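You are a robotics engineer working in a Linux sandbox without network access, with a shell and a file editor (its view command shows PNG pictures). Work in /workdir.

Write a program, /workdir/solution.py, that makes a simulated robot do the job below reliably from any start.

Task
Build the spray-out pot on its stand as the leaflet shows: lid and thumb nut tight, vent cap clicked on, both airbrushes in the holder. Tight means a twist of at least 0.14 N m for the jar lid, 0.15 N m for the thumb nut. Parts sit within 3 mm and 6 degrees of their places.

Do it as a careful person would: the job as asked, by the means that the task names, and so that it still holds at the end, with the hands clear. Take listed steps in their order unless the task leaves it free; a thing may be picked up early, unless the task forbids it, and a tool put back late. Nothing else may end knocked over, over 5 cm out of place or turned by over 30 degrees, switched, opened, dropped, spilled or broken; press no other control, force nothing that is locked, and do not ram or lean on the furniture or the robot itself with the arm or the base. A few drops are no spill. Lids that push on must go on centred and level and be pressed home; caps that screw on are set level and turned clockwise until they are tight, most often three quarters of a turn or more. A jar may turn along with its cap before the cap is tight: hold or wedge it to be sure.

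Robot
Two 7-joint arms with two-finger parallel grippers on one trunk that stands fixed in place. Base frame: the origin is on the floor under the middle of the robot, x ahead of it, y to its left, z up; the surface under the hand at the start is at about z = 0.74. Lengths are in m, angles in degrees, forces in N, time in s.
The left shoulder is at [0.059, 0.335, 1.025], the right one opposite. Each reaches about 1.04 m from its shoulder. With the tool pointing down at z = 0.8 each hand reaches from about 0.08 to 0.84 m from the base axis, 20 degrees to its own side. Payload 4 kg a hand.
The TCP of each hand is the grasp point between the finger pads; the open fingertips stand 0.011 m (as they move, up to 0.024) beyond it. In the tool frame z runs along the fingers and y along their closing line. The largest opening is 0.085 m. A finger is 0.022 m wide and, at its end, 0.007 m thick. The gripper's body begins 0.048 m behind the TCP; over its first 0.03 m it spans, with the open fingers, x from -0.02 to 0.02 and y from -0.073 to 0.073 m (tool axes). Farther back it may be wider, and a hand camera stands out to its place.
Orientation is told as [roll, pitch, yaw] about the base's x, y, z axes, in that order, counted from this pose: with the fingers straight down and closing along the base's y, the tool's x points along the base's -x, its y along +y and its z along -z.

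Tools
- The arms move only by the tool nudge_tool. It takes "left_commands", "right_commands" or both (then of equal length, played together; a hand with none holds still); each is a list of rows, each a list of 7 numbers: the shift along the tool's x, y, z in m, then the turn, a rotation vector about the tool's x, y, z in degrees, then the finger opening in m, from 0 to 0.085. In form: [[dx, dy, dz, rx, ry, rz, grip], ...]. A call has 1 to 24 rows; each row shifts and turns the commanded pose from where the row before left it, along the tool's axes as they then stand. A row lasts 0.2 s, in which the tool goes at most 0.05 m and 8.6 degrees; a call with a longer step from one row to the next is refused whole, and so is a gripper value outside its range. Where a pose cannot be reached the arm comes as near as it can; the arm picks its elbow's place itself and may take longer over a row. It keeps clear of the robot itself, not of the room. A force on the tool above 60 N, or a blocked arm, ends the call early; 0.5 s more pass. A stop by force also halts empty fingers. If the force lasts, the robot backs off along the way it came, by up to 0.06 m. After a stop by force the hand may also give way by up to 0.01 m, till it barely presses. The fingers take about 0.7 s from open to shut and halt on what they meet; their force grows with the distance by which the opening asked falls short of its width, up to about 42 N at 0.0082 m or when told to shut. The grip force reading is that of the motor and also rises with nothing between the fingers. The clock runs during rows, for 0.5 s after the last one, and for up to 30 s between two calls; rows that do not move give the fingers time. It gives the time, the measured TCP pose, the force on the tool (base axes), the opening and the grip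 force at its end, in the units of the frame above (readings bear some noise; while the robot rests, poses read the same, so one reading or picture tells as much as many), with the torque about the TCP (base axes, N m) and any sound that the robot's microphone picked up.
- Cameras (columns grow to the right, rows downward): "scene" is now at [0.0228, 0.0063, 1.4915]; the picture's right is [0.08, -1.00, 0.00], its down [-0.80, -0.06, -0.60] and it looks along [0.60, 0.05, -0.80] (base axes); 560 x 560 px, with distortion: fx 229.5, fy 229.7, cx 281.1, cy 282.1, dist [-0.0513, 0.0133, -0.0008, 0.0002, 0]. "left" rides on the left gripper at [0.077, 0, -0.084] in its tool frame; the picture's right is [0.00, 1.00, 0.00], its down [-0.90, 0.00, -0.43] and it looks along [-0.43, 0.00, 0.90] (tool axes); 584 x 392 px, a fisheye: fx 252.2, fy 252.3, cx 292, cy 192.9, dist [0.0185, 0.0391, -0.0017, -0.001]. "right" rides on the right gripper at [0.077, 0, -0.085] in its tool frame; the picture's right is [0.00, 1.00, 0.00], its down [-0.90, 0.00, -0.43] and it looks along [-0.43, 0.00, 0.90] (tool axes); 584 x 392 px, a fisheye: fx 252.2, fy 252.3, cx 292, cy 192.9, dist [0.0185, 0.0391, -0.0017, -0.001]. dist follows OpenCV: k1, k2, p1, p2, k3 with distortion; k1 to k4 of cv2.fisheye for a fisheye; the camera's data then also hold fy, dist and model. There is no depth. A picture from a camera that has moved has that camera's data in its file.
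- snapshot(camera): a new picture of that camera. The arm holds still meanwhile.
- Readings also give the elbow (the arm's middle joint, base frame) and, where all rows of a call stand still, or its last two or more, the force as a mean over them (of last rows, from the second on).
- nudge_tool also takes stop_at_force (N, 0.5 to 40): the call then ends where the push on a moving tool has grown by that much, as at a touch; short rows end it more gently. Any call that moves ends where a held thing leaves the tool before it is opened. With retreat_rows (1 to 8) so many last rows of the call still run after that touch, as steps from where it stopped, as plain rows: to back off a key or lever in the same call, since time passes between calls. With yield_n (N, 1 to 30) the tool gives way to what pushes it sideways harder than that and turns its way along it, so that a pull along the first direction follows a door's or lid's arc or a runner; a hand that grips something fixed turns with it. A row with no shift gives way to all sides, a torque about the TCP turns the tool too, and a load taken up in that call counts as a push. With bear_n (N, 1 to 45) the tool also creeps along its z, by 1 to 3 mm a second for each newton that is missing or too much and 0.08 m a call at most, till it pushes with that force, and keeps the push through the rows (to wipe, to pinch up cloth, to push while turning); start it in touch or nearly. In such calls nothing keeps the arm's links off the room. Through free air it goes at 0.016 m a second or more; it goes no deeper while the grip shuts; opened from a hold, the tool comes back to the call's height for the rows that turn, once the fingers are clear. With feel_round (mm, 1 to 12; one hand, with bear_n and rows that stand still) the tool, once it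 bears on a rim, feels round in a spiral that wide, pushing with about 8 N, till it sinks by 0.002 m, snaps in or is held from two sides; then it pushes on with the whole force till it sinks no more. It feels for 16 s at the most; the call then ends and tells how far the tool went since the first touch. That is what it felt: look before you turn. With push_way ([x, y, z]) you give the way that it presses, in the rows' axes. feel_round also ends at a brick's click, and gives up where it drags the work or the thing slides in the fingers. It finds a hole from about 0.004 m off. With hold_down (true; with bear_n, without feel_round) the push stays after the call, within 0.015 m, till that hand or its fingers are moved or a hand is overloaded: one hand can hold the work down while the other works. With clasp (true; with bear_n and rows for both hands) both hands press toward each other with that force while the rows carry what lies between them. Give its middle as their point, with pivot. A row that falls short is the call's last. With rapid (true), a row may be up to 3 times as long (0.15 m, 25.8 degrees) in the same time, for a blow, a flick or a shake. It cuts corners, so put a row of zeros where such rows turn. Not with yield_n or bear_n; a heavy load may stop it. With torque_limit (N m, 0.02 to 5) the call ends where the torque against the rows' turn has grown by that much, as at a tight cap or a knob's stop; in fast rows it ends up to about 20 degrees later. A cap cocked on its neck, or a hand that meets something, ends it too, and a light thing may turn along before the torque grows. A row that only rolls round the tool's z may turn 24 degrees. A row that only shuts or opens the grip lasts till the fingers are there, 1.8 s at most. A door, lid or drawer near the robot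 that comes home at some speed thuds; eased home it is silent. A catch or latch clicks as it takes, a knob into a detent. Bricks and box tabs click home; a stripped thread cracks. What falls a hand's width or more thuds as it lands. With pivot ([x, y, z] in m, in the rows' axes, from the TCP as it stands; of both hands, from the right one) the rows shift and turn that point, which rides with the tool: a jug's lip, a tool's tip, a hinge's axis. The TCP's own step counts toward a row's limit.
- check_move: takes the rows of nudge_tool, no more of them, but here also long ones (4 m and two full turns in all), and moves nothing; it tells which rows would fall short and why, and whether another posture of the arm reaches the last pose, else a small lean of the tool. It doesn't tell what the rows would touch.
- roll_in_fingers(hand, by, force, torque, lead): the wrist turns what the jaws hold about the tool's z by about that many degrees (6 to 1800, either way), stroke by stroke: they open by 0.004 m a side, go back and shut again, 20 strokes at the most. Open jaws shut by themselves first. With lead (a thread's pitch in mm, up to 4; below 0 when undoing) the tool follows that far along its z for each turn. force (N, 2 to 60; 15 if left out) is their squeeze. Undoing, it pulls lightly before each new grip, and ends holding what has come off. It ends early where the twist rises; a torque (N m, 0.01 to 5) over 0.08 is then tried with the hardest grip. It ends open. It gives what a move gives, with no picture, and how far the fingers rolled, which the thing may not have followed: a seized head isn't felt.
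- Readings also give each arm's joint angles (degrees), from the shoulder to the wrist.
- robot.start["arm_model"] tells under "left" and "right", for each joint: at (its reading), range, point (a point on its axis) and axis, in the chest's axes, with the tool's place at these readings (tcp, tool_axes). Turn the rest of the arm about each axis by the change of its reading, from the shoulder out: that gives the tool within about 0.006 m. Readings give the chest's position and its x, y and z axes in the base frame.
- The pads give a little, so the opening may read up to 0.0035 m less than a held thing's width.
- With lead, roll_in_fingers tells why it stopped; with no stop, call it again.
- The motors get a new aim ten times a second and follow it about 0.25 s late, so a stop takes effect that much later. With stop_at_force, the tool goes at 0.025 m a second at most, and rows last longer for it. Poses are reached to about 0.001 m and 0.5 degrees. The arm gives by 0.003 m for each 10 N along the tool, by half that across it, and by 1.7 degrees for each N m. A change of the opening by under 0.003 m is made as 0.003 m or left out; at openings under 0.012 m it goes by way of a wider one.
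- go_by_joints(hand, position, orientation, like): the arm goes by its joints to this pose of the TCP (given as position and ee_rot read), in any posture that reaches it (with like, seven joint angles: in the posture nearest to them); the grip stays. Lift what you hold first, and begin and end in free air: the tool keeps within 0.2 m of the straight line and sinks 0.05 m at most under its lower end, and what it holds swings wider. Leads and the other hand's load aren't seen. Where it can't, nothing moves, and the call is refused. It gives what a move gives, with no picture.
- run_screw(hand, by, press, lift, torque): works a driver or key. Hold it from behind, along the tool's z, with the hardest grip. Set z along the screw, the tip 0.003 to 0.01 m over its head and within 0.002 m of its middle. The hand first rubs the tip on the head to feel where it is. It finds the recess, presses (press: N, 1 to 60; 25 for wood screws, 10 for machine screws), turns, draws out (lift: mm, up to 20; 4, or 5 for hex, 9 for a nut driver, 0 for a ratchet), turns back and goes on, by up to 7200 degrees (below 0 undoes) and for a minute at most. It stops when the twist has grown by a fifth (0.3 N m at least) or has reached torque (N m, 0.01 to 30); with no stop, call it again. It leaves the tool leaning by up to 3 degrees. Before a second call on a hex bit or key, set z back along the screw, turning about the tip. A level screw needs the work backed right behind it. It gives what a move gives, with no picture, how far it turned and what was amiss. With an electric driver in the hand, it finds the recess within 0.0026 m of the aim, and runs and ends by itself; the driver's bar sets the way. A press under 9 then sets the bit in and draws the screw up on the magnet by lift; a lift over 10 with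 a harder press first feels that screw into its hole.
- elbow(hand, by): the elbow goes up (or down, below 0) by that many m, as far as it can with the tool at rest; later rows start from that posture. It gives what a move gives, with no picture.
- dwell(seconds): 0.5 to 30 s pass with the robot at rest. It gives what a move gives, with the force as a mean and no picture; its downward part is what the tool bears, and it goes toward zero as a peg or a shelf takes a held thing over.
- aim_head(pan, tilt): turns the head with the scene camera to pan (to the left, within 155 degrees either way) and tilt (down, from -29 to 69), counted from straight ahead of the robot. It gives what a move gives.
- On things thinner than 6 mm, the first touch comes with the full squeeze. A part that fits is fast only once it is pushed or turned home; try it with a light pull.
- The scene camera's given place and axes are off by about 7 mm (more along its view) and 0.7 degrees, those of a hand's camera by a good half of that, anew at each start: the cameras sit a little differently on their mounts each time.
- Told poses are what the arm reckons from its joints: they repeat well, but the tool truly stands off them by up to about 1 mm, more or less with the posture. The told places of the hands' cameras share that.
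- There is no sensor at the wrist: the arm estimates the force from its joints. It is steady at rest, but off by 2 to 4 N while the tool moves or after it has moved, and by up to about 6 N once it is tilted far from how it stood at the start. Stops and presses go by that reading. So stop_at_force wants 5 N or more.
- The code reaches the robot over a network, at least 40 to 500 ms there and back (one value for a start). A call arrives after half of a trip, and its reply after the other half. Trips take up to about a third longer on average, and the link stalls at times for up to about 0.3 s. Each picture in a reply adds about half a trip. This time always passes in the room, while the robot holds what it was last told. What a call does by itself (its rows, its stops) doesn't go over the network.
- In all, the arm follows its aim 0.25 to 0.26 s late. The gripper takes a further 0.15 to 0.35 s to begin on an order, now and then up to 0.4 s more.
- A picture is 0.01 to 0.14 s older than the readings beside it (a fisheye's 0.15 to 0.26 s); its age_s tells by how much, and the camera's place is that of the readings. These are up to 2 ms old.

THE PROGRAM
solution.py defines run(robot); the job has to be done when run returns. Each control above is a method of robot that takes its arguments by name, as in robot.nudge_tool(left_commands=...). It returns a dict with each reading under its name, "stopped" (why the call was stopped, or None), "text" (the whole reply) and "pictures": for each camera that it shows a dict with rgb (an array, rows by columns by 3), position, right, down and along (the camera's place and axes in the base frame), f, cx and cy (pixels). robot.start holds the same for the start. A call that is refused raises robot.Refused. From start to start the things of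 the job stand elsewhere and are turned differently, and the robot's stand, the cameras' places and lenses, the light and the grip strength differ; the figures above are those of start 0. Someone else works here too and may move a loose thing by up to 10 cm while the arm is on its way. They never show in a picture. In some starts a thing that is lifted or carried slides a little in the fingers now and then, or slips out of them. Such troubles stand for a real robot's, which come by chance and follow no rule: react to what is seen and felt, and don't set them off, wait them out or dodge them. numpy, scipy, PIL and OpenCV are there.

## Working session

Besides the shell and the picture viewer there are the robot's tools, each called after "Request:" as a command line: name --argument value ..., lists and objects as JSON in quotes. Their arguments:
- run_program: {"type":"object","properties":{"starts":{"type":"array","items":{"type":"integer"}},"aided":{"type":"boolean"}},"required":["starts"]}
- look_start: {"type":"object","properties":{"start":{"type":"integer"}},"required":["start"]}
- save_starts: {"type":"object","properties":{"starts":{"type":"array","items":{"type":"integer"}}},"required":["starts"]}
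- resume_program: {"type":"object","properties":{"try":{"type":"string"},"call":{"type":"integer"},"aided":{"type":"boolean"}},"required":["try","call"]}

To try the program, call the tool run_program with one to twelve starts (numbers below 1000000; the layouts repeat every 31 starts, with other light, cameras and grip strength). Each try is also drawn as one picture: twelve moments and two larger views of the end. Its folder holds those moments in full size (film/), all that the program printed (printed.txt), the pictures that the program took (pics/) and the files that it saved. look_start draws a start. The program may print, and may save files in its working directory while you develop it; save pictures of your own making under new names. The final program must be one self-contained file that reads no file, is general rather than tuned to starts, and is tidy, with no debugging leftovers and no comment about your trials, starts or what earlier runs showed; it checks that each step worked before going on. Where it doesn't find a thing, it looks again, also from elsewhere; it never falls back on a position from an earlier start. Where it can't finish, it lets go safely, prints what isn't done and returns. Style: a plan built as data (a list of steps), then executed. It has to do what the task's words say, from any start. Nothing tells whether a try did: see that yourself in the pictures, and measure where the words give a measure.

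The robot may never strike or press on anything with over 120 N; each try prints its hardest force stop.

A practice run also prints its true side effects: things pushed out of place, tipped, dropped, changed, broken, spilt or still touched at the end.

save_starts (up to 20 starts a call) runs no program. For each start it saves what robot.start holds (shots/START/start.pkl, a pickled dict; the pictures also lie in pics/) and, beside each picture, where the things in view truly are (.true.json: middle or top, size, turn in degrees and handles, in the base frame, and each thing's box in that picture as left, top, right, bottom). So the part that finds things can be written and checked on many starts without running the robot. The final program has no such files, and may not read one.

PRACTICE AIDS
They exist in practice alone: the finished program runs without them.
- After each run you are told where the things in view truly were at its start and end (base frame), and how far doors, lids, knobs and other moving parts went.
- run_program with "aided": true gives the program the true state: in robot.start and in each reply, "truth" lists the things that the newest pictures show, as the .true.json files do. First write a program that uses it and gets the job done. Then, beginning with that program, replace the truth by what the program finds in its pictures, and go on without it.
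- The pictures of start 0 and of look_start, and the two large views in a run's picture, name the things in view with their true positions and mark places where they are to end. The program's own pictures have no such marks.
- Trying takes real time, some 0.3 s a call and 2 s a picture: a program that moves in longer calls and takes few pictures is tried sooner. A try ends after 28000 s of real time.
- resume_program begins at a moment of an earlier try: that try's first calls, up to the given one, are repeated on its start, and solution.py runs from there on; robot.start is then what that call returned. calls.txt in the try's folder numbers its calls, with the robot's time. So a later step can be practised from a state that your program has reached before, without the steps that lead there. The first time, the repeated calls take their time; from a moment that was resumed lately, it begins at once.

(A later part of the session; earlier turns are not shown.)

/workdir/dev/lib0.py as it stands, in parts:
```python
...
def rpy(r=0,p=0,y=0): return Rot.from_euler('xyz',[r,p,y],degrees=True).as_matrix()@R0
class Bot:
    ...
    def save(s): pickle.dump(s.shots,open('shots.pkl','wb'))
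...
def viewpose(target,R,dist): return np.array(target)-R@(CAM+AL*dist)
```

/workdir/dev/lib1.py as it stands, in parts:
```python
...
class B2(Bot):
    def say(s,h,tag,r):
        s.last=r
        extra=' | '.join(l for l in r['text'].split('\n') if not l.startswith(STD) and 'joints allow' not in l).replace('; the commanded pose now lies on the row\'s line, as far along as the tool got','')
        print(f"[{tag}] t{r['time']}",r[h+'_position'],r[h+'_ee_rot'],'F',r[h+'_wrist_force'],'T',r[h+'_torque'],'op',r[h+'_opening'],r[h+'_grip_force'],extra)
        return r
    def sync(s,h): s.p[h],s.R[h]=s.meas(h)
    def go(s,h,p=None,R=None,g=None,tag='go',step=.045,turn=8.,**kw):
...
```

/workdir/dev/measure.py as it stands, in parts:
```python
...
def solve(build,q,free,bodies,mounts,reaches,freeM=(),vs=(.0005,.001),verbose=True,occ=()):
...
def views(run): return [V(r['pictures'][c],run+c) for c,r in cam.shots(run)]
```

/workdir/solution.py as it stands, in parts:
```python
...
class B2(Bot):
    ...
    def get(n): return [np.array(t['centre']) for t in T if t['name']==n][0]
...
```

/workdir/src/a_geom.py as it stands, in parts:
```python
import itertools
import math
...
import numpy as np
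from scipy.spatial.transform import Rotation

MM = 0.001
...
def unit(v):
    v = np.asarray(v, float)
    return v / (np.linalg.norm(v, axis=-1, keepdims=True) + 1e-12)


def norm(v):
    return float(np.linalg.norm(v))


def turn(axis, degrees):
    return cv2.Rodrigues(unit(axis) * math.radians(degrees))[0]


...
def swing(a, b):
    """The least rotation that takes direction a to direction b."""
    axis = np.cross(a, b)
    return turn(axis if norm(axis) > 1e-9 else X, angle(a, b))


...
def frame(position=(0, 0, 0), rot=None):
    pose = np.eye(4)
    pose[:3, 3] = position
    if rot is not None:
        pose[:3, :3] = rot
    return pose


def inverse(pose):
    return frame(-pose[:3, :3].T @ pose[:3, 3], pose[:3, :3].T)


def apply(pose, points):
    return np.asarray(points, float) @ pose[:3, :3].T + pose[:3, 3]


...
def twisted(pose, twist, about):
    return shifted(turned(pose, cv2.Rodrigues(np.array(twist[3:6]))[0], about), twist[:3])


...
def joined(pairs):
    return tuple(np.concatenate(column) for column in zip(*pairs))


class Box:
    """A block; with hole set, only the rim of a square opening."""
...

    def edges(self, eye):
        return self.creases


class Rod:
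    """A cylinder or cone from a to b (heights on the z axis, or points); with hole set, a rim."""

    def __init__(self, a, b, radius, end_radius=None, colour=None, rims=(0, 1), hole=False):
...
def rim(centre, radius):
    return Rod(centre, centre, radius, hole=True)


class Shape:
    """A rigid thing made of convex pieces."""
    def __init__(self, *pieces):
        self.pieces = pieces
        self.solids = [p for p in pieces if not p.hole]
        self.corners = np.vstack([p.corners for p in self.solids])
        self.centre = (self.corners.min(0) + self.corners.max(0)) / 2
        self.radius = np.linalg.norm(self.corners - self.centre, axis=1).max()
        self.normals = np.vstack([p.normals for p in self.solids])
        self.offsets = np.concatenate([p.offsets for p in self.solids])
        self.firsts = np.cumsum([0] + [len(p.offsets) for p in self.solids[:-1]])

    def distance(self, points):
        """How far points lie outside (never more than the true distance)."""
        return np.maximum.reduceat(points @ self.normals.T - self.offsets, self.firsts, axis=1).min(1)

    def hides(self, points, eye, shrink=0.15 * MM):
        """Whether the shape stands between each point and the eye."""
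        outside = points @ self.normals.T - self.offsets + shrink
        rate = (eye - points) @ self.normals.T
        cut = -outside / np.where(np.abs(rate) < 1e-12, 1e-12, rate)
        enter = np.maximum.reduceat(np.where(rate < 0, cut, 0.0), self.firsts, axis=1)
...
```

```bash
cd /workdir/src && cat > b_parts.py <<'E'


# ---------------------------------------------------------------- the kit
# A part's origin is the middle of its foot and z is up as it is fitted. An airbrush's origin is
# where its stem meets its body, with x along the handle. The board's origin is on its top, under
# the stand; x runs towards the leaflet.

TABLE_HEIGHT = 0.74
BOARD_THICKNESS = 6 * MM
BOARD_LOW, BOARD_HIGH = np.array([-95, -310]) * MM, np.array([185, 310]) * MM
AREA_LOW, AREA_HIGH = np.array([-270, -470]) * MM, np.array([290, 470]) * MM
POST_STORE = np.array([145, -250, 0]) * MM
BRUSH_RESTS = [frame(np.array([-2.5, y, 33.8]) * MM, turn(Y, -6.5)) for y in (-175, -245)]
BRUSH_HOLES = [np.array([0, y, 32]) * MM for y in (-40, 40)]
LEAFLET_LEAN = turn(Y, -62)
PORT, PORT_AXIS = np.array([-28.4, 0, 31.6]), turn(Y, -32) @ Z
CUP, CUP_AXIS = np.array([-27.8, 0, 0]), turn(Y, -9) @ Z

BOARD = Shape(Box((45, 0, -3), (279.4, 619.4, 6), "wood"), Box((0, -210, 7.8), (30, 100, 15.6)),
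              rim((0, -175, 15.6), 5.2), rim((0, -245, 15.6), 5.2), Box((145, -250, 7.8), (27.2, 27.2, 15.6)))
STAND = Shape(Box((0, 0, 5.8), (89, 219, 11.6), "slate"), Rod((0, 62, 12), (0, 62, 27), 32.1),
              rim((0, 62, 27), 28.2), Box((0, -58, 24.8), (23.3, 23.3, 25.6)),
              Box((0, -58, 37.6), (14.4, 14.4, 0), hole=True))
LEAFLET = Shape(Box(LEAFLET_LEAN @ (149, 0, -1), (298, 420, 2), "paper", LEAFLET_LEAN))
CLUTTER = Shape(Box((100, 720, 40), (900, 500, 100)), Box((100, -725, 40), (900, 500, 100)),
                Box((400, 720, 140), (400, 560, 300)))
JAR = Shape(Rod(0, 54, 27.3, colour="glass", rims=(0,)), Rod(54, 68.6, 25, colour="glass", rims=(1,)),
            rim(68.6, 21.9), rim(5.8, 24.5))
GUARD = Shape(Rod(0, 22, 15, colour="blue"), Rod(22, 26.2, 20, colour="blue"),
              Rod(26.2, 28.2, 24.4, colour="blue"), Rod(28.2, 38.2, 7.8, colour="blue"), rim(38.2, 4.8))
LID = Shape(Rod(0, 27, 28.6, colour="black"), Rod(27, 31.8, 13.6), rim(31.8, 11.7),
            Rod(PORT - 10 * PORT_AXIS, PORT, 6, rims=(1,)), Rod(PORT - PORT_AXIS, PORT, 2.6, rims=(1,)))
FILTER = Shape(Rod(0.4, 15.4, 10.9, colour="white"))
CAP = Shape(Rod(0, 19.6, 17.5, colour="red"))
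POST = Shape(Box((0, 0, 42.4), (13.7, 13.7, 84.8)), Box((0, 0, 90.5), (9.7, 9.7, 11.4)), Rod(96.2, 107.4, 2.8))
BAR = Shape(Box((0, 0, 6), (22, 66, 12), "blue"), Box((0, 0, 12), (10.4, 10.4, 0), hole=True),
            *[Rod((0, y, 0), (0, y, 15.8), 11.3, colour="blue") for y in (-40, 40)],
            *[rim((0, y, 15.8), 4.8) for y in (-40, 40)])
NUT = Shape(Rod(0, 14.6, 12.3, colour="brass"))
BRUSH = Shape(Rod(-65.8 * X, -35.8 * X, 1.9, 5.7, rims=(0,)), Rod(-35.8 * X, 16 * X, 5.7, rims=()),
              Rod(16 * X, 75 * X, 6.1, 4.1, "red", rims=(0,)), Rod(75 * X, 78 * X, 4.1, 2.7, "red", rims=(1,)),
              Rod(-33, -16, 3.8, rims=(0,)), Rod(-16, -11, 5.8, rims=(0,)), Rod(-11, -4, 5.8, 4, rims=()),
              Rod(4, 15, 1.5, rims=()), Rod(15, 18.2, 4.2),
              Rod(CUP + 4 * CUP_AXIS, CUP + 15 * CUP_AXIS, 3.1, 9.7, rims=()),
              Rod(CUP + 15 * CUP_AXIS, CUP + 28.5 * CUP_AXIS, 9.7, 11.8, rims=(1,)))


@dataclass(eq=False)
class Thing:
    """Something in the room, and where it is believed to be."""
    name: str
    shape: Shape
    pose: np.ndarray = None
    support: "Thing" = None

    @property
    def centre(self):
        return apply(self.pose, self.shape.centre)

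    @property
    def corners(self):
        return apply(self.pose, self.shape.corners)

    def at(self, pose):
        return Thing(self.name, self.shape, pose)

    def distance(self, points):
        return self.shape.distance(apply(inverse(self.pose), points))


# ---------------------------------------------------------------- the hand, in its tool frame

DOWN = np.diag([-1.0, 1.0, -1.0])
FULL_OPENING = 0.085
CAMERA = frame((0.077, 0, -0.085), turn(Y, -25.5) @ turn(Z, 90))


def fingertip(opening):
    """How far the fingertips stand beyond the TCP."""
    return (math.sqrt(57.15 ** 2 - (opening / MM / 2 - 6) ** 2) - 33) * MM


def span(x, y, z):
    """A block from its extents along each axis."""
    return Box(np.mean([x, y, z], axis=1), np.ptp([x, y, z], axis=1))


@functools.lru_cache(maxsize=None)
def hand_shape(opening_mm):
    half, tip = opening_mm / 2, fingertip(opening_mm * MM) / MM
    pieces = []
    for side in (-1, 1):
        knuckle, hinge = np.array([0, side * (half + 16), tip - 46]), np.array([0, side * 34, -72])
        pieces += [span((-11, 11), (side * half, side * (half + 7)), (tip - 38, tip)),
                   span((-8, 8), (side * (half + 7), side * (half + 13)), (tip - 38, tip - 8)),
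                   span((-14, 14), (side * (half + 1), side * (half + 32)), (tip - 55, tip - 38)),
                   Box((knuckle + hinge) / 2, (39, 28, norm(knuckle - hinge)), rot=swing(Z, knuckle - hinge)),
                   span((-19.5, 19.5), (0, side * (62 + 0.27 * half)), (-98, -55))]
    return Shape(*pieces, span((-16, 16), (-28, 28), (-98, -48)), Rod(-150, -96, 39), Rod(-350, -150, 47),
                 span((-56, -30), (-18, 18), (-122, -83)), span((30, 80), (-47, 47), (-165, -133)),
                 Box((83, 0, -97.5), (26, 26, 25), rot=turn(Y, -25.5)), span((30, 75), (-6, 6), (-128, -100)))


def pad_marks(opening):
    """The pale flanks of the two pads, which the hand's camera always sees."""
    tip = fingertip(opening) / MM
    return Shape(*[Box((10.95, side * (opening / MM / 2 + 4.0), tip - 20.9), (0.1, 4.9, 34.2)) for side in (-1, 1)])
E
sed -i 's/^import itertools/import functools\nimport itertools/' a_geom.py
cat > c_vision.py <<'E'


# ---------------------------------------------------------------- pictures

WOOD_COLOUR = np.array([165.0, 140.0, 108.0])
COARSE = [(9, True)] * 3 + [(5, True)] * 2
FINE = [(4, False)] * 2 + [(3, False)] * 2 + [(2, False)] * 2


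def ramp(value, zero, one):
    return np.clip((value - zero) / (one - zero), 0, 1)


def likeness(image, colour):
    """How much each pixel of a balanced picture looks like a colour of the kit, from 0 to 1."""
    r, g, b = np.moveaxis(image + 4, -1, 0)
    light = (r + g + b) / 3
    grey = ramp(np.abs(r - b) / light, 0.34, 0.16)
    tests = {
        "red": lambda: ramp((r - g) / r, 0.2, 0.45) * ramp((g - b) / r, 0.25, 0.13),
        "blue": lambda: ramp((b - r) / b, 0.12, 0.42) * ramp((b - g) / b, 0.05, 0.2) * ramp(b, 25, 50),
        "brass": lambda: ramp((g - b) / g, 0.28, 0.5) * ramp((r - g) / r, 0.5, 0.38),
        "white": lambda: ramp(b, 135, 185) * ramp(g, 160, 195),
        "paper": lambda: ramp(g, 140, 175) * ramp(np.abs(r - b) / light, 0.34, 0.25),
        "black": lambda: ramp(light, 118, 88) * grey,
        "slate": lambda: grey,
        "wood": lambda: ramp((r - b) / light, 0.14, 0.32) * ramp((r - g) / r, 0.4, 0.28),
        "glass": lambda: ramp((g - 0.56 * r - 0.44 * b) / light, 0.01, 0.09) * ramp((r - b) / light, 0.55, 0.4)
        * ramp((b - r) / light, 0.35, 0.2),
    }
    return tests[colour]().astype(np.float32)


def sample(image, pixels, mode=cv2.INTER_LINEAR):
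    pixels = np.asarray(pixels, np.float32)
    if pixels.ndim == 2:
        return sample(image, pixels[:, None], mode)[:, 0]
    return cv2.remap(image, pixels[..., 0], pixels[..., 1], mode)


class View:
    """A picture from a hand's camera. The arm holds the correction of the camera's mount; slip is
    this picture's own small correction of the told pose."""

    def __init__(self, picture, arm, opening, others=()):
        axes = np.stack([picture["right"], picture["down"], picture["along"]], 1)
        self.told = frame(picture["position"], Rotation.from_matrix(axes).as_matrix())
        self.arm, self.opening, self.others, self.slip = arm, opening, list(others), np.zeros(6)
        self.focal = np.array([picture["f"], picture.get("fy", picture["f"])])
        self.middle = np.array([picture["cx"], picture["cy"]]) - 0.5
        self.lens = np.r_[np.asarray(picture["dist"])[::-1], 1.0]
        self.image = cv2.GaussianBlur(np.asarray(picture["rgb"], np.float32), (0, 0), 0.7)
        self.maps = {}
        rows, columns = np.indices(self.image.shape[:2])
        self.inside = (np.hypot(columns - self.middle[0], rows - self.middle[1]) < 1.12 * self.focal[0]).astype(np.uint8)
        self.inside[:4] = self.inside[-4:] = 0
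        self.clear = self.inside.copy()
        for piece in self.hand.shape.solids[:11]:
            points = apply(self.tool, np.vstack([piece.creases[0], piece.corners]))
            cv2.fillConvexPoly(self.clear, cv2.convexHull(self.project(points).astype(np.int32)), 0)
        self.clear = cv2.erode(self.clear, np.ones((13, 13), np.uint8))

    @property
    def pose(self):
        return twisted(self.told, self.slip, self.told[:3, 3]) @ self.arm.mount

    @property
    def tool(self):
        return twisted(self.told, self.slip, self.told[:3, 3]) @ inverse(CAMERA)

    @property
    def hand(self):
        return Thing("hand", hand_shape(round(self.opening / MM)), self.tool)

    def project(self, points):
        local = apply(inverse(self.pose), points)
        aside = np.linalg.norm(local[..., :2], axis=-1, keepdims=True) + 1e-12
        off_axis = np.minimum(np.arctan2(aside, local[..., 2:]), 1.6)
        return self.middle + self.focal * local[..., :2] / aside * off_axis * np.polyval(self.lens, off_axis ** 2)

    def balance(self, points, colour):
        """Scale the channels so that these points show this colour. Tells whether enough were in view."""
        pixels = self.project(points)
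        pixels = pixels[sample(self.clear, pixels, cv2.INTER_NEAREST) > 0]
        if len(pixels) < 12:
            return None
        return colour / np.maximum(np.median(sample(self.image, pixels), axis=0), 1)

    def scale(self, gain):
        self.image, self.maps = (self.image * gain).astype(np.float32), {}

    def colour(self, name):
        if name not in self.maps:
            self.maps[name] = likeness(self.image, name)
        return self.maps[name]

    def sees(self, points, things):
        """Which points are in the picture, with neither a hand nor one of the things before them."""
        eye = self.pose[:3, 3]
        seen = sample(self.inside, self.project(points), cv2.INTER_NEAREST) > 0
        rays = unit(points - eye)
        for thing in [self.hand] + self.others + list(things):
            near = seen & (np.linalg.norm(np.cross(rays, thing.centre - eye), axis=1) < thing.shape.radius)
            if thing.shape is not JAR and near.any():
                back = inverse(thing.pose)
                shrink = -0.8 * MM if thing.name == "hand" else 0.6 * MM
                seen[near] = ~thing.shape.hides(apply(back, points[near]), apply(back, eye), shrink)
        return seen


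class Trace:
    """The edges of a thing that one view should show."""

    def __init__(self, thing, view, others):
        self.thing, self.view, shape = thing, view, thing.shape
        eye = apply(inverse(thing.pose), view.pose[:3, 3])
        edges = [piece.edges(eye) for piece in shape.pieces]
        points, tangents = joined(edges)
        colours = np.repeat([piece.colour or "" for piece in shape.pieces], [len(e[0]) for e in edges])
        keep = view.sees(apply(thing.pose, points), others)
        if shape is not JAR:
            keep[keep] = ~shape.hides(points[keep], eye)
        self.points, self.tangents, self.colours = points[keep], tangents[keep], colours[keep]
        rays = self.points - eye
        aside = unit(np.cross(rays, self.tangents)) * 0.9 * MM
        left, right = (shape.painted.hides(eye + 3 * (rays + sign * aside), eye, 0.0) for sign in (1, -1))
        self.tangents = np.where(left[:, None], -self.tangents, self.tangents)
        self.outline = (left != right) & (self.colours != "")

    def place(self):
        """Points in the room, their pixels, and the directions along and across (outward on an outline)."""
        points = apply(self.thing.pose, self.points)
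        pixels = self.view.project(points)
        along = unit(self.view.project(apply(self.thing.pose, self.points + 0.1 * MM * self.tangents)) - pixels)
        return points, pixels, along, along[:, ::-1] * (-1, 1)

    def match(self, reach, by_colour):
        """Look across each edge for the picture's edge: points, normals, offsets (pixels), weights."""
        points, pixels, along, across = self.place()
        by_colour = by_colour and self.outline.sum() > 8
        image = self.view.colour(self.thing.shape.colour) if by_colour else self.view.image
        steps = np.arange(-reach - 1, reach + 1.01, 0.5)
        lines = pixels[:, None] + steps[:, None] * across[:, None]
        profile = sum(sample(image, lines + k * along[:, None], cv2.INTER_CUBIC) for k in (-1.2, 0, 1.2)) / 3
        drop = profile[:, :-2] - profile[:, 2:]
        slope = 60 * np.maximum(drop, 0) * self.outline[:, None] if by_colour else np.linalg.norm(drop, axis=2)
        before, peak, after = slope[:, :-2], slope[:, 1:-1], slope[:, 2:]
        steps = steps[2:-2]
        merit = np.where((peak >= before) & (peak > after), peak ** 0.7 * np.exp(-(steps / reach) ** 2), 0)
        best = (np.arange(len(points)), merit.argmax(1))
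        bend = np.minimum(before[best] - 2 * peak[best] + after[best], -1e-6)
        offsets = steps[best[1]] + np.clip(0.25 * (before[best] - after[best]) / bend, -0.5, 0.5)
        return points, across, offsets, (merit[best] > 0) * peak[best] ** 2 / (peak[best] ** 2 + 50)

    def merit(self):
        """Per point, how well it lies on an edge; per outline point, how well the colour ends there."""
        _, _, offsets, weights = self.match(2, False)
        _, pixels, _, across = self.place()
        contrast = np.zeros(0)
        if self.outline.any():
            inner, outer = (sample(self.view.colour(self.thing.shape.colour), (pixels + k * across)[self.outline])
                            for k in (-2, 2.5))
            contrast = inner - outer
        return weights * np.exp(-(offsets / 1.0) ** 2), contrast


def traces(thing, views, others):
    found = [Trace(thing, view, others) for view in views]
    return [trace for trace in found if len(trace.points) > 8]


def agreement(thing, views, others):
    """How well the views bear out the thing's pose, from 0 to 1."""
    merits = [trace.merit() for trace in traces(thing, views, others)]
    if not merits:
        return 0.0
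    on_edge, contrast = joined(merits)
    if len(contrast) < 8 or thing.shape is JAR:
        return float(on_edge.mean())
    return math.sqrt(on_edge.mean() * max(contrast.mean(), 0))


def leeway(shift, degrees, axes=np.eye(3)):
    """Prior on a pose: spreads (mm and degrees) along and about the given axes, as an information matrix."""
    spread = np.r_[np.broadcast_to(shift, 3) * MM, np.radians(np.broadcast_to(degrees, 3))]
    both = np.kron(np.eye(2), axes)
    return both @ np.diag(1 / np.maximum(spread, 1e-6) ** 2) @ both.T


def fit(priors, views, others=(), passes=COARSE + FINE, slip=(0.3, 0.05), mounts=False):
    """Move things (a dict of thing: leeway) until their edges lie on those in the views. Each view
    may slip by about so many mm and degrees; with mounts, the cameras are calibrated as well."""
    things = list(priors)
    arms = list(dict.fromkeys(view.arm for view in views)) if mounts else []
    slot = {item: np.arange(6) + 6 * k for k, item in enumerate(things + list(views) + arms)}
    prior = block_diag(*priors.values(), *[leeway(*slip)] * len(views), *[leeway(6, 0.6)] * len(arms))
    moved = np.zeros(len(prior))
    for view in views:
        moved[slot[view]] = view.slip
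    for count, (reach, by_colour) in enumerate(passes):
        if count % 3 == 0:
            seen = [trace for thing in things
                    for trace in traces(thing, views, [t for t in list(others) + things if t is not thing])]
            if mounts:
                seen += [Trace(Thing("pads", pad_marks(v.opening), v.tool), v, None) for v in views]
        normal, pull = prior.copy(), -prior @ moved
        for trace in seen:
            view, thing = trace.view, trace.thing
            if thing.name == "pads":
                thing.pose = view.tool
            points, across, offsets, weights = trace.match(reach, by_colour)
            pixels = view.project(points + 1e-6 * np.vstack([np.zeros(3), np.eye(3)])[:, None])
            rate = np.sum((pixels[1:] - pixels[0]) * across, axis=2).T / 1e-6
            eye = view.pose
            levers = np.cross(points - eye[:3, 3], rate)
            blocks = {} if thing.name == "pads" else {
                thing: np.hstack([rate, np.cross(points - thing.centre, rate)]), view: -np.hstack([rate, levers])}
            if mounts:
                blocks[view.arm] = -np.hstack([rate @ eye[:3, :3], levers @ eye[:3, :3]])
            columns, jacobian = np.concatenate([slot[item] for item in blocks]), np.hstack(list(blocks.values()))
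            weights = weights / (1 + (offsets / (0.25 * reach)) ** 2) / (0.4 * reach) ** 2
            normal[np.ix_(columns, columns)] += jacobian.T @ (jacobian * weights[:, None])
            pull[columns] += jacobian.T @ (weights * offsets)
        step = np.linalg.solve(normal, pull)
        moved += step
        for thing in things:
            thing.pose = twisted(thing.pose, step[slot[thing]], thing.centre)
        for view in views:
            view.slip = moved[slot[view]]
        for arm in arms:
            arm.mount = arm.mount @ twisted(np.eye(4), step[slot[arm]], np.zeros(3))
E
python3 - <<'E'
s=open('a_geom.py').read()
s=s.replace("from scipy.spatial.transform","from scipy.linalg import block_diag\nfrom scipy.spatial.transform")
s=s.replace("""for p in self.solids[:-1]])
""","""for p in self.solids[:-1]])
        painted = [p for p in self.solids if p.colour]
        self.colour = painted[0].colour if painted else None
        self.painted = Shape(*painted) if 0 < len(painted) < len(self.solids) else self

    @functools.cached_property
    def skin(self):
        \"\"\"Points on the edges of all pieces, a few mm apart, for tests of clearance.\"\"\"
        points = [p.skin() for p in self.solids]
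        return np.vstack(points)
""")
s=s.replace("""    def edges(self, eye):
        return self.creases

""","""    def edges(self, eye):
        return self.creases

    def skin(self):
        return np.vstack([self.corners, self.creases[0][1::4]])

""",1)
s=s.replace("""    def edges(self, eye):
        \"\"\"The rims""","""    def skin(self):
        feet, heads = np.split(self.corners, 2)
        rings = np.linspace(feet, heads, 2 + int(norm(self.ends[1] - self.ends[0]) / (12 * MM)))
        return rings[:, ::1 if self.radii.max() > 12 * MM else 3].reshape(-1, 3)

    def edges(self, eye):
        \"\"\"The rims""",1)
open('a_geom.py','w').write(s)
s=open('c_vision.py').read()
s=s.replace("""        keep = view.sees(apply(thing.pose, points), others)
""","""        keep = np.ones(len(points), bool) if others is None else view.sees(apply(thing.pose, points), others)
""")
open('c_vision.py','w').write(s)
E
cd ../dev && cat > e6.py <<'E'
def run(robot):
    b=B2(robot);T=robot.start['truth']
    po=[np.array(t['centre']) for t in T if t['name']=='square post'][0]
    st=np.array([po[0]-.145,po[1]+.25,.746])
    def snap(h):
        r=b.snap(h); r['state']={k:v for k,v in b.last.items() if k not in('pictures','truth')}
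    def park(h,sg):
        p=[.42,.36*sg,1.02]
        r=robot.go_by_joints(hand=h,position=p,orientation=[0,0,45*sg],like=[-25,20,-30,100,10,65,120]); b.say(h,'park',r);b.sync(h);print(r[h+'_joint angles'])
    for h,sg in(('left',1),('right',-1)): park(h,sg)
    if po[1]>-.16:
        print(robot.check_move(left_commands=[[-.2,0,0,0,0,0,.085],[0,0,0,0,0,120,.085],[-.3,0,0,0,0,0,.085]]))
        print(robot.check_move(left_commands=[[-.2,0,0,0,0,-200,.085]]))
    for h,sg in(('left',1),('right',-1)):
        b.go(h,[.50,.2*sg,1.02],rpy());snap(h)
        for ax,ay,yaw,pitch,d in((.08,.05,0,-15,.22),(.15,.22,20,0,.25),(-.03,.26,60,22,.27),(-.06,.07,115,15,.25),(-.02,.14,180,5,.25)):
            for k in range(30):
                R=rpy(0,pitch,yaw*sg);q=viewpose(st+[ax,ay*sg,0],R,d);S=np.array([.059,.335*sg,1.025])
                v=q-S;v[2]=0;R=Rot.from_rotvec(np.cross(v,[0,0,1])/np.linalg.norm(v)*np.radians(2*k)).as_matrix()@R;q=viewpose(st+[ax,ay*sg,0],R,d)
                if np.linalg.norm(q-.3095*R[:,2]-S)<.715: break
            q[2]=max(q[2],.885)
            b.go(h,q,R,tag='view');snap(h)
        b.go(h,[.42,.36*sg,1.02],rpy(0,0,120*sg))
    b.save()
E
cat lib0.py lib1.py e6.py > ../solution.py
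```

```text
(no output)
```

Request:
run_program --starts '[7,0,13,15]' --aided true

```text
start 7: the program ran to its end; ended at 40 s after 30 calls; force stops 0; side effects: none; picture: runs/008_start7/film.png
truly, at the start (base frame, m): jar middle [0.763, 0.38, 0.778], turned 152.0 degrees; splash guard middle [0.489, 0.401, 0.765], turned -38.0 degrees; vent filter middle [0.462, 0.054, 0.752], turned 114.0 degrees; square post middle [0.708, -0.15, 0.8], turned -90.0 degrees; holder bar middle [0.717, -0.022, 0.754], turned 70.0 degrees; red-handled airbrush middle [0.452, -0.102, 0.751], turned 39.0 degrees; red-handled airbrush middle [0.542, -0.243, 0.75], turned 35.0 degrees; jar lid middle [0.583, 0.401, 0.763], turned 92.0 degrees; vent cap middle [0.691, 0.282, 0.756], turned 60.0 degrees; thumb nut middle [0.679, -0.11, 0.753], turned 113.0 degrees; pot stand middle [0.563, 0.1, 0.765], turned -90.0 degrees; pot board middle [0.608, 0.1, 0.751], turned -90.0 degrees; ink middle [0.488, -0.395, 0.777], turned -90.0 degrees; fixative middle [0.558, -0.43, 0.777], turned -90.0 degrees; pot leaflet middle [0.872, 0.049, 0.873], turned -89.0 degrees; thinner middle [0.493, -0.465, 0.777], turned -90.0 degrees
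truly, at the end (base frame, m): jar middle [0.763, 0.38, 0.778], turned 152.0 degrees; splash guard middle [0.489, 0.401, 0.765], turned -38.0 degrees; vent filter middle [0.462, 0.054, 0.752], turned 114.0 degrees; square post middle [0.708, -0.15, 0.8], turned -90.0 degrees; holder bar middle [0.717, -0.022, 0.754], turned 70.0 degrees; red-handled airbrush middle [0.452, -0.102, 0.751], turned 39.0 degrees; red-handled airbrush middle [0.542, -0.243, 0.75], turned 35.0 degrees; jar lid middle [0.583, 0.401, 0.763], turned 92.0 degrees; vent cap middle [0.691, 0.282, 0.756], turned 60.0 degrees; thumb nut middle [0.679, -0.11, 0.753], turned 113.0 degrees; ink middle [0.488, -0.395, 0.777], turned -90.0 degrees; thinner middle [0.493, -0.465, 0.777], turned -90.0 degrees; fixative middle [0.558, -0.43, 0.777], turned -90.0 degrees; folded white t-shirt middle [0.353, -0.61, 0.771], turned -89.0 degrees; folded white t-shirt middle [0.363, -0.606, 0.75], turned -91.0 degrees; pad box middle [0.523, 0.605, 0.754], turned -2.0 degrees
4, 0.144, 0.066], 'yaw': 35.0, 'tilt': 81, 'foot_top_z': [0.73, 0.77]}, {'name': 'jar lid', 'centre': [0.583, 0.401, 0.763], 'size': [0.058, 0.063, 0.035], 'yaw': 92.0, 'tilt': 0, 'foot_top_z': [0.746, 0.781]}, {'name': 'vent cap', 'centre': [0.691, 0.282, 0.756], 'size': [0.036, 0.036, 0.02], 'yaw': 60.0, 'tilt': 0, 'foot_top_z': [0.746, 0.765]}, {'name': 'thumb nut', 'centre': [0.679, -0.11, 0.753], 'size': [0.026, 0.026, 0.015], 'yaw': 113.0, 'tilt': 0, 'foot_top_z': [0.746, 0.761]}, {'name': 'ink', 'centre': [0.488, -0.395, 0.777], 'size': [0.03, 0.029, 0.074], 'yaw': -90.0, 'tilt': 0, 'foot_top_z': [0.74, 0.814]}, {'name': 'thinner', 'centre': [0.493, -0.465, 0.777], 'size': [0.03, 0.029, 0.074], 'yaw': -90.0, 'tilt': 0, 'foot_top_z':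 [0.74, 0.814]}, {'name': 'fixative', 'centre': [0.558, -0.43, 0.777], 'size': [0.03, 0.029, 0.074], 'yaw': -90.0, 'tilt': 0, 'foot_top_z': [0.74, 0.814]}, {'name': 'folded white t-shirt', 'centre': [0.353, -0.61, 0.771], 'size': [0.189, 0.229, 0.021], 'yaw': -89.0, 'tilt': 0, 'foot_top_z': [0.761, 0.782]}, {'name': 'folded white t-shirt', 'centre': [0.363, -0.606, 0.75], 'size': [0.189, 0.229, 0.021], 'yaw': -91.0, 'tilt': 0, 'foot_top_z': [0.738, 0.762]}, {'name': 'pad box', 'centre': [0.523, 0.605, 0.754], 'size': [0.07, 0.042, 0.028], 'yaw': -2.0, 'tilt': 0, 'foot_top_z': [0.74, 0.768]}], 'pictures': {}}
[view] t8.8 [0.5965, 0.1502, 0.885] [0.2, -14.9, 0.0] F [-0.8, 1.0, -1.5] T [-0.21, -0.26, 0.03] op 0.0853 0.2 
[view] t11.3 [0.6844, 0.3089, 0.888] [-0.2, -0.3, 20.1] F [-0.4, 0.9, -1.0] T [-0.07, -0.12, 0.15] op 0.0853 0.1 
[view] t13.3 [0.5441, 0.3788, 0.9091] [0.0, 22.1, 60.0] F [-0.2, -0.8, 0.1] T [0.3, -0.01, 0.2] op 0.0853 0.1 
[view] t15.4 [0.5006, 0.1751, 0.8915] [-0.3, 14.9, 115.0] F [-1.7, 0.8, -0.7] T [-0.02, -0.35, -0.01] op 0.0853 0.1 
[view] t18.7 [0.5621, 0.24, 0.8882] [0.2, 4.8, -180.0] F [0.4, -0.2, -0.2] T [0.09, -0.11, 0.12] op 0.0853 0.1 
[view] t26.3 [0.5938, 0.0513, 0.8829] [0.0, -14.9, 0.3] F [0.0, 1.1, 0.3] T [-0.29, -0.08, -0.23] op 0.0853 0.0 
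[view] t28.8 [0.683, -0.1071, 0.8862] [0.0, 0.0, -19.7] F [-1.6, 0.8, -0.5] T [-0.27, -0.18, -0.02] op 0.0853 0.1 
[view] t30.8 [0.5427, -0.1781, 0.9081] [-0.3, 22.0, -60.2] F [-0.8, -1.0, 0.6] T [0.0, -0.25, 0.1] op 0.0853 0.0 
[view] t33.7 [0.5002, 0.0245, 0.8886] [-0.2, 15.1, -114.9] F [-0.2, 1.7, -0.4] T [-0.35, 0.1, 0.07] op 0.0853 0.0 
[view] t37.0 [0.5611, -0.0401, 0.8881] [0.2, 4.9, 180.0] F [-0.4, 0.6, 0.3] T [-0.17, 0.1, 0.08] op 0.0853 0.0

start 0: the program ran to its end; ended at 38 s after 28 calls; force stops 0; side effects: none; picture: runs/008_start0/film.png
truly, at the start (base frame, m): jar middle [0.637, 0.273, 0.78], turned 82.0 degrees; splash guard middle [0.834, 0.265, 0.759], turned -85.0 degrees; vent filter middle [0.512, 0.254, 0.752], turned -117.0 degrees; square post middle [0.758, -0.25, 0.8], turned -90.0 degrees; holder bar middle [0.703, 0.063, 0.754], turned -84.0 degrees; red-handled airbrush middle [0.616, -0.174, 0.78], turned -90.0 degrees; red-handled airbrush middle [0.616, -0.244, 0.78], turned -90.0 degrees; jar lid middle [0.596, 0.175, 0.763], turned -90.0 degrees; vent cap middle [0.784, -0.071, 0.756], turned -28.0 degrees; thumb nut middle [0.762, 0.187, 0.753], turned 17.0 degrees; pot stand middle [0.613, 0.0, 0.765], turned -90.0 degrees; pot board middle [0.658, 0.0, 0.751], turned -90.0 degrees; pad box middle [0.573, 0.505, 0.754], turned -2.0 degrees; ink middle [0.538, -0.495, 0.777], turned -90.0 degrees; polish tin middle [0.563, 0.585, 0.753], turned -90.0 degrees
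truly, at the end (base frame, m): jar middle [0.637, 0.273, 0.78], turned 82.0 degrees; splash guard middle [0.834, 0.265, 0.759], turned -85.0 degrees; vent filter middle [0.512, 0.254, 0.752], turned -117.0 degrees; square post middle [0.758, -0.25, 0.8], turned -90.0 degrees; holder bar middle [0.703, 0.063, 0.754], turned -84.0 degrees; red-handled airbrush middle [0.616, -0.174, 0.78], turned -90.0 degrees; red-handled airbrush middle [0.616, -0.244, 0.78], turned -90.0 degrees; jar lid middle [0.596, 0.175, 0.763], turned -90.0 degrees; vent cap middle [0.784, -0.071, 0.756], turned -28.0 degrees; thumb nut middle [0.762, 0.187, 0.753], turned 17.0 degrees; ink middle [0.538, -0.495, 0.777], turned -90.0 degrees; pad box middle [0.573, 0.505, 0.754], turned -2.0 degrees; thinner middle [0.543, -0.565, 0.777], turned -90.0 degrees; fixative middle [0.608, -0.53, 0.777], turned -90.0 degrees; polish tin middle [0.563, 0.585, 0.753], turned -90.0 degrees; lacquer bottle middle [0.598, 0.665, 0.777], turned -90.0 degrees
[park] t1.8 [0.4199, 0.3602, 1.0197] [0.0, 0.2, 45.1] F [0.1, -0.4, 0.6] T [0.03, -0.04, 0.08] op 0.0853 0.1 
[-30.6, 11.4, -30.6, 100.6, 6.0, 69.8, 133.3]
[park] t4.0 [0.4199, -0.36, 1.0201] [0.0, 0.0, -45.1] F [1.1, 1.8, 0.2] T [-0.09, 0.02, -0.11] op 0.0853 0.1 
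[-31.2, 11.4, -31.5, 100.6, 6.3, 69.7, 132.9]
[view] t8.6 [0.6459, 0.05, 0.8851] [0.3, -14.9, -0.4] F [-1.1, 0.7, -0.6] T [-0.31, -0.25, 0.1] op 0.0853 0.0 
[view] t11.1 [0.7338, 0.2083, 0.8867] [-0.1, -0.2, 20.1] F [0.0, 0.6, 0.4] T [-0.13, 0.13, 0.14] op 0.0853 0.0 
[view] t13.8 [0.5948, 0.279, 0.9081] [0.0, 21.9, 59.9] F [-0.3, -1.2, 0.4] T [0.16, -0.06, 0.08] op 0.0853 0.1 
[view] t16.8 [0.5496, 0.0761, 0.8904] [0.0, 15.1, 115.0] F [0.1, 0.6, -0.7] T [-0.2, -0.06, 0.09] op 0.0853 0.0 
[view] t19.3 [0.6119, 0.1411, 0.8889] [-0.1, 5.0, -180.0] F [-0.3, -0.6, 0.0] T [0.18, -0.1, 0.17] op 0.0853 0.1 
[view] t25.7 [0.6458, -0.0491, 0.8849] [-0.2, -14.7, 0.2] F [0.3, -0.9, -0.9] T [-0.02, -0.3, -0.14] op 0.0853 0.1 
[view] t27.4 [0.7333, -0.2087, 0.8866] [0.3, 0.1, -20.0] F [0.3, 2.3, -1.0] T [-0.38, -0.06, -0.01] op 0.0853 0.1 
[view] t29.3 [0.5939, -0.2791, 0.9081] [0.1, 21.8, -60.0] F [2.2, 1.0, 1.1] T [0.03, 0.21, 0.17] op 0.0853 0.0 
[view] t32.2 [0.5508, -0.0764, 0.8892] [-0.1, 14.9, -115.0] F [1.3, 0.3, 1.5] T [-0.19, 0.06, 0.06] op 0.0853 0.0 
[view] t35.5 [0.6116, -0.1402, 0.8895] [0.0, 5.3, -180.0] F [-0.8, 0.0, -1.1] T [0.1, -0.19, -0.12] op 0.0853 0.0

start 13: the program ran to its end; ended at 41 s after 28 calls; force stops 0; side effects: none; picture: runs/008_start13/film.png
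truly, at the start (base frame, m): jar middle [0.722, 0.242, 0.78], turned 7.0 degrees; splash guard middle [0.544, 0.119, 0.765], turned -41.0 degrees; vent filter middle [0.512, 0.012, 0.752], turned 38.0 degrees; square post middle [0.758, -0.3, 0.8], turned -90.0 degrees; holder bar middle [0.705, -0.153, 0.754], turned -94.0 degrees; red-handled airbrush middle [0.556, -0.386, 0.75], turned 55.0 degrees; red-handled airbrush middle [0.491, -0.177, 0.749], turned 48.0 degrees; jar lid middle [0.514, 0.23, 0.763], turned 70.0 degrees; vent cap middle [0.678, 0.128, 0.756], turned 56.0 degrees; thumb nut middle [0.732, -0.253, 0.753], turned -72.0 degrees; pot stand middle [0.613, -0.05, 0.765], turned -90.0 degrees; pad box middle [0.573, 0.455, 0.754], turned -2.0 degrees; pot board middle [0.658, -0.05, 0.751], turned -90.0 degrees; ink middle [0.538, -0.545, 0.777], turned -90.0 degrees; polish tin middle [0.563, 0.535, 0.753], turned -90.0 degrees
truly, at the end (base frame, m): jar middle [0.722, 0.242, 0.78], turned 7.0 degrees; splash guard middle [0.544, 0.119, 0.765], turned -41.0 degrees; vent filter middle [0.512, 0.012, 0.752], turned 38.0 degrees; square post middle [0.758, -0.3, 0.8], turned -90.0 degrees; holder bar middle [0.705, -0.153, 0.754], turned -94.0 degrees; red-handled airbrush middle [0.556, -0.386, 0.75], turned 55.0 degrees; red-handled airbrush middle [0.491, -0.177, 0.749], turned 48.0 degrees; jar lid middle [0.514, 0.23, 0.763], turned 70.0 degrees; vent cap middle [0.678, 0.128, 0.756], turned 56.0 degrees; thumb nut middle [0.732, -0.253, 0.753], turned -72.0 degrees; pad box middle [0.573, 0.455, 0.754], turned -2.0 degrees; ink middle [0.538, -0.545, 0.777], turned -90.0 degrees; polish tin middle [0.563, 0.535, 0.753], turned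 -90.0 degrees; thinner middle [0.543, -0.615, 0.777], turned -90.0 degrees; fixative middle [0.608, -0.58, 0.777], turned -90.0 degrees; lacquer bottle middle [0.598, 0.615, 0.777], turned -90.0 degrees
truly, parts that move: brown carton right wall turns from 90 (shut) to 0 (open) degrees: 2 at the start, 2 to 2 on the way, 2 at the end
[park] t2.2 [0.4199, 0.3606, 1.0202] [-0.1, 0.0, 45.0] F [0.6, -0.3, 0.5] T [-0.09, -0.2, 0.0] op 0.085 0.1 
[-32.6, 11.6, -33.0, 100.6, 6.6, 69.7, 132.8]
[park] t4.6 [0.42, -0.3599, 1.0205] [0.2, -0.1, -45.0] F [1.7, 1.6, 0.9] T [-0.34, 0.5, -0.11] op 0.085 0.1 
[-33.4, 11.6, -34.1, 100.6, 6.9, 69.6, 132.4]
[view] t9.8 [0.6456, 0.0007, 0.8851] [0.0, -15.0, 0.2] F [0.3, 0.2, -0.9] T [-0.24, -0.16, -0.22] op 0.085 0.0 
[view] t12.7 [0.7292, 0.1586, 0.8855] [-1.0, -1.4, 19.7] F [-2.1, 0.5, 0.8] T [-0.03, -0.4, -0.11] op 0.085 0.0 
[view] t15.7 [0.5941, 0.2295, 0.9079] [0.1, 21.8, 60.0] F [-0.3, 0.5, -0.1] T [-0.18, -0.11, -0.16] op 0.085 0.0 
[view] t18.1 [0.5516, 0.0263, 0.8898] [0.1, 14.9, 115.4] F [-1.7, 1.3, -1.0] T [-0.28, -0.52, 0.01] op 0.085 0.1 
[view] t20.9 [0.6115, 0.0892, 0.8888] [0.0, 5.2, 179.8] F [-1.1, -1.5, -2.0] T [0.02, -0.07, -0.01] op 0.085 0.0 
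[view] t27.4 [0.6454, -0.1003, 0.8831] [-0.1, -14.6, -0.2] F [1.6, 2.5, 0.9] T [-0.61, 0.17, -0.07] op 0.085 0.0 
[view] t29.5 [0.7338, -0.2601, 0.8864] [0.2, 0.1, -19.9] F [1.4, 1.5, 1.5] T [-0.46, 0.24, 0.07] op 0.085 0.0 
[view] t31.9 [0.594, -0.3295, 0.908] [-0.1, 21.9, -60.0] F [0.4, 3.0, 1.0] T [-0.53, 0.09, 0.1] op 0.085 0.0 
[view] t35.1 [0.5503, -0.1268, 0.889] [0.0, 14.7, -115.1] F [1.2, 1.5, 0.1] T [-0.26, 0.21, -0.01] op 0.085 0.0 
[view] t38.7 [0.6117, -0.1903, 0.8892] [-0.2, 5.1, 180.0] F [1.5, 1.9, -0.3] T [-0.57, 0.2, 0.02] op 0.085 0.1

start 15: the program ran to its end; ended at 40 s after 28 calls; force stops 0; side effects: none; picture: runs/008_start15/film.png
truly, at the start (base frame, m): jar middle [0.525, 0.275, 0.778], turned -82.0 degrees; splash guard middle [0.439, 0.051, 0.759], turned -90.0 degrees; vent filter middle [0.606, 0.267, 0.752], turned 160.0 degrees; square post middle [0.708, -0.3, 0.8], turned -90.0 degrees; holder bar middle [0.66, -0.016, 0.754], turned -104.0 degrees; red-handled airbrush middle [0.566, -0.224, 0.78], turned -90.0 degrees; red-handled airbrush middle [0.434, -0.216, 0.749], turned 38.0 degrees; jar lid middle [0.481, 0.176, 0.763], turned 74.0 degrees; vent cap middle [0.732, 0.078, 0.756], turned 18.0 degrees; thumb nut middle [0.725, -0.101, 0.753], turned -171.0 degrees; pot stand middle [0.563, -0.05, 0.765], turned -90.0 degrees; pot board middle [0.608, -0.05, 0.751], turned -90.0 degrees; pad box middle [0.523, 0.455, 0.754], turned -2.0 degrees; pot leaflet middle [0.875, -0.067, 0.873], turned -90.0 degrees; polish tin middle [0.513, 0.535, 0.753], turned -90.0 degrees; lacquer bottle middle [0.548, 0.615, 0.777], turned -90.0 degrees
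truly, at the end (base frame, m): jar middle [0.525, 0.275, 0.778], turned -82.0 degrees; splash guard middle [0.439, 0.051, 0.759], turned -90.0 degrees; vent filter middle [0.606, 0.267, 0.752], turned 160.0 degrees; square post middle [0.708, -0.3, 0.8], turned -90.0 degrees; holder bar middle [0.66, -0.016, 0.754], turned -104.0 degrees; red-handled airbrush middle [0.566, -0.224, 0.78], turned -90.0 degrees; red-handled airbrush middle [0.434, -0.216, 0.749], turned 38.0 degrees; jar lid middle [0.481, 0.176, 0.763], turned 74.0 degrees; vent cap middle [0.732, 0.078, 0.756], turned 18.0 degrees; thumb nut middle [0.725, -0.101, 0.753], turned -171.0 degrees; pad box middle [0.523, 0.455, 0.754], turned -2.0 degrees; ink middle [0.488, -0.545, 0.777], turned -90.0 degrees; polish tin middle [0.513, 0.535, 0.753], turned -90.0 degrees; fixative middle [0.558, -0.58, 0.777], turned -90.0 degrees; thinner middle [0.493, -0.615, 0.777], turned -90.0 degrees; lacquer bottle middle [0.548, 0.615, 0.777], turned -90.0 degrees
truly, parts that move: brown carton right top flap turns from 90 (shut) to 0 (open) degrees: -0 at the start, -0 to -0 on the way, -0 at the end
[park] t1.8 [0.4196, 0.3606, 1.0199] [-0.1, 0.0, 45.2] F [-0.5, -0.9, 0.0] T [0.43, 0.12, -0.14] op 0.0851 0.0 
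[-36.0, 12.2, -37.3, 100.6, 7.8, 69.7, 131.4]
[park] t4.3 [0.4198, -0.3602, 1.0207] [0.3, -0.2, -44.9] F [-0.4, 0.9, 0.7] T [0.06, -0.13, 0.08] op 0.0851 0.1 
[-31.5, 11.1, -31.6, 100.8, 6.1, 69.4, 133.4]
[view] t9.2 [0.5951, -0.0003, 0.8846] [0.2, -14.7, -0.3] F [-0.9, -0.2, 0.2] T [0.13, 0.14, -0.13] op 0.0851 0.0 
[view] t11.9 [0.6841, 0.158, 0.8873] [-0.1, -0.1, 19.8] F [-0.2, -0.5, 1.1] T [0.18, 0.0, 0.02] op 0.0851 0.1 
[view] t14.3 [0.5436, 0.2285, 0.908] [-0.2, 21.9, 60.1] F [-1.1, -1.9, 1.4] T [0.45, -0.03, -0.24] op 0.0851 0.0 
[view] t16.7 [0.5001, 0.0248, 0.8906] [0.0, 14.8, 115.0] F [-1.7, -0.6, -0.2] T [0.31, 0.02, -0.09] op 0.0851 0.0 
[view] t20.2 [0.562, 0.0903, 0.8886] [0.2, 5.0, -179.9] F [-0.2, -2.6, 1.1] T [0.65, 0.01, -0.08] op 0.0851 0.1 
[view] t27.6 [0.5964, -0.1003, 0.8839] [-0.2, -14.9, -0.1] F [-0.2, 0.4, 0.1] T [0.13, -0.13, -0.16] op 0.0851 0.0 
[view] t29.6 [0.6828, -0.2595, 0.8853] [0.1, 0.3, -19.9] F [0.1, 0.4, 1.2] T [0.05, -0.25, -0.07] op 0.0851 0.1 
[view] t31.7 [0.544, -0.3287, 0.9083] [0.2, 22.0, -60.0] F [-0.2, -0.2, 1.8] T [0.43, -0.18, -0.01] op 0.0851 0.0 
[view] t34.1 [0.5011, -0.126, 0.8903] [0.2, 15.0, -115.2] F [-0.1, -0.5, 0.9] T [0.35, -0.13, 0.02] op 0.0851 0.0 
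[view] t36.9 [0.5627, -0.19, 0.8888] [-0.1, 4.9, 179.8] F [-0.9, -1.0, 0.7] T [0.23, -0.18, 0.0] op 0.0851 0.0
```

```bash
head -8 /workdir/runs/008_start7/printed.txt | cut -c1-900
```

```text
[park] t1.8 [0.4197, 0.3607, 1.0197] [-0.1, 0.1, 44.9] F [0.3, 1.0, 0.1] T [0.15, 0.01, 0.1] op 0.0853 0.0 
[-33.6, 11.8, -34.3, 100.6, 7.0, 69.7, 132.6]
[park] t4.4 [0.4198, -0.3609, 1.0202] [0.3, -0.1, -45.3] F [0.2, 0.3, 0.0] T [-0.12, 0.28, -0.08] op 0.0853 0.1 
[-31.3, 11.2, -31.2, 100.8, 6.0, 69.4, 133.2]
{'stopped': None, 'text': 'left hand would fall short: row 2, 3 (row 2: joint 6, 7 at its end (1 is at the shoulder); short by 0.002 m and 53.0 degrees; another posture of the arm reaches the last pose)', 'left hand would fall short': 'row 2, 3 (row 2: joint 6, 7 at its end (1 is at the shoulder); short by 0.002 m and 53.0 degrees; another posture of the arm reaches the last pose)', 'truth': [{'name': 'jar', 'centre': [0.763, 0.38, 0.778], 'size': [0.055, 0.055, 0.068], 'yaw': 152.0, 'tilt': 10, 'foot_top_z': [0.738, 0.818]}, {'name': 'splash guard', 'centre': [0.489, 0.401, 0.765], 'size': [0.049, 0.049, 0.038], 'yaw': -38.0, 'tilt': 0, 'foot_top_z': [0.746, 0.784]}, {'name': 'vent filter', 'centre': [0.462, 0.054, 0.752], 'size': [0.022, 0.021, 0.016], 'yaw': 114.0, 'tilt': 30, 'foot_top_z': [0.738, 0.766]}, {'name': 'square post', 'centre': [0.708, -0.15, 0.8], 'size': [0.014, 0.014, 
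{'stopped': None, 'text': 'every row is in reach', 'every row is in reach': '', 'truth': [{'name': 'jar', 'centre': [0.763, 0.38, 0.778], 'size': [0.055, 0.055, 0.068], 'yaw': 152.0, 'tilt': 10, 'foot_top_z': [0.738, 0.818]}, {'name': 'splash guard', 'centre': [0.489, 0.401, 0.765], 'size': [0.049, 0.049, 0.038], 'yaw': -38.0, 'tilt': 0, 'foot_top_z': [0.746, 0.784]}, {'name': 'vent filter', 'centre': [0.462, 0.054, 0.752], 'size': [0.022, 0.021, 0.016], 'yaw': 114.0, 'tilt': 30, 'foot_top_z': [0.738, 0.766]}, {'name': 'square post', 'centre': [0.708, -0.15, 0.8], 'size': [0.014, 0.014, 0.108], 'yaw': -90.0, 'tilt': 0, 'foot_top_z': [0.746, 0.853]}, {'name': 'holder bar', 'centre': [0.717, -0.022, 0.754], 'size': [0.103, 0.023, 0.016], 'yaw': 70.0, 'tilt': 0, 'foot_top_z': [0.746, 0.762]}, {'name': 'red-handled airbrush', 'centre': [0.452, -0.102, 0.751], 'size': [0.024, 0.144, 0.066], '
[view] t8.8 [0.5965, 0.1502, 0.885] [0.2, -14.9, 0.0] F [-0.8, 1.0, -1.5] T [-0.21, -0.26, 0.03] op 0.0853 0.2 
[view] t11.3 [0.6844, 0.3089, 0.888] [-0.2, -0.3, 20.1] F [-0.4, 0.9, -1.0] T [-0.07, -0.12, 0.15] op 0.0853 0.1 
```

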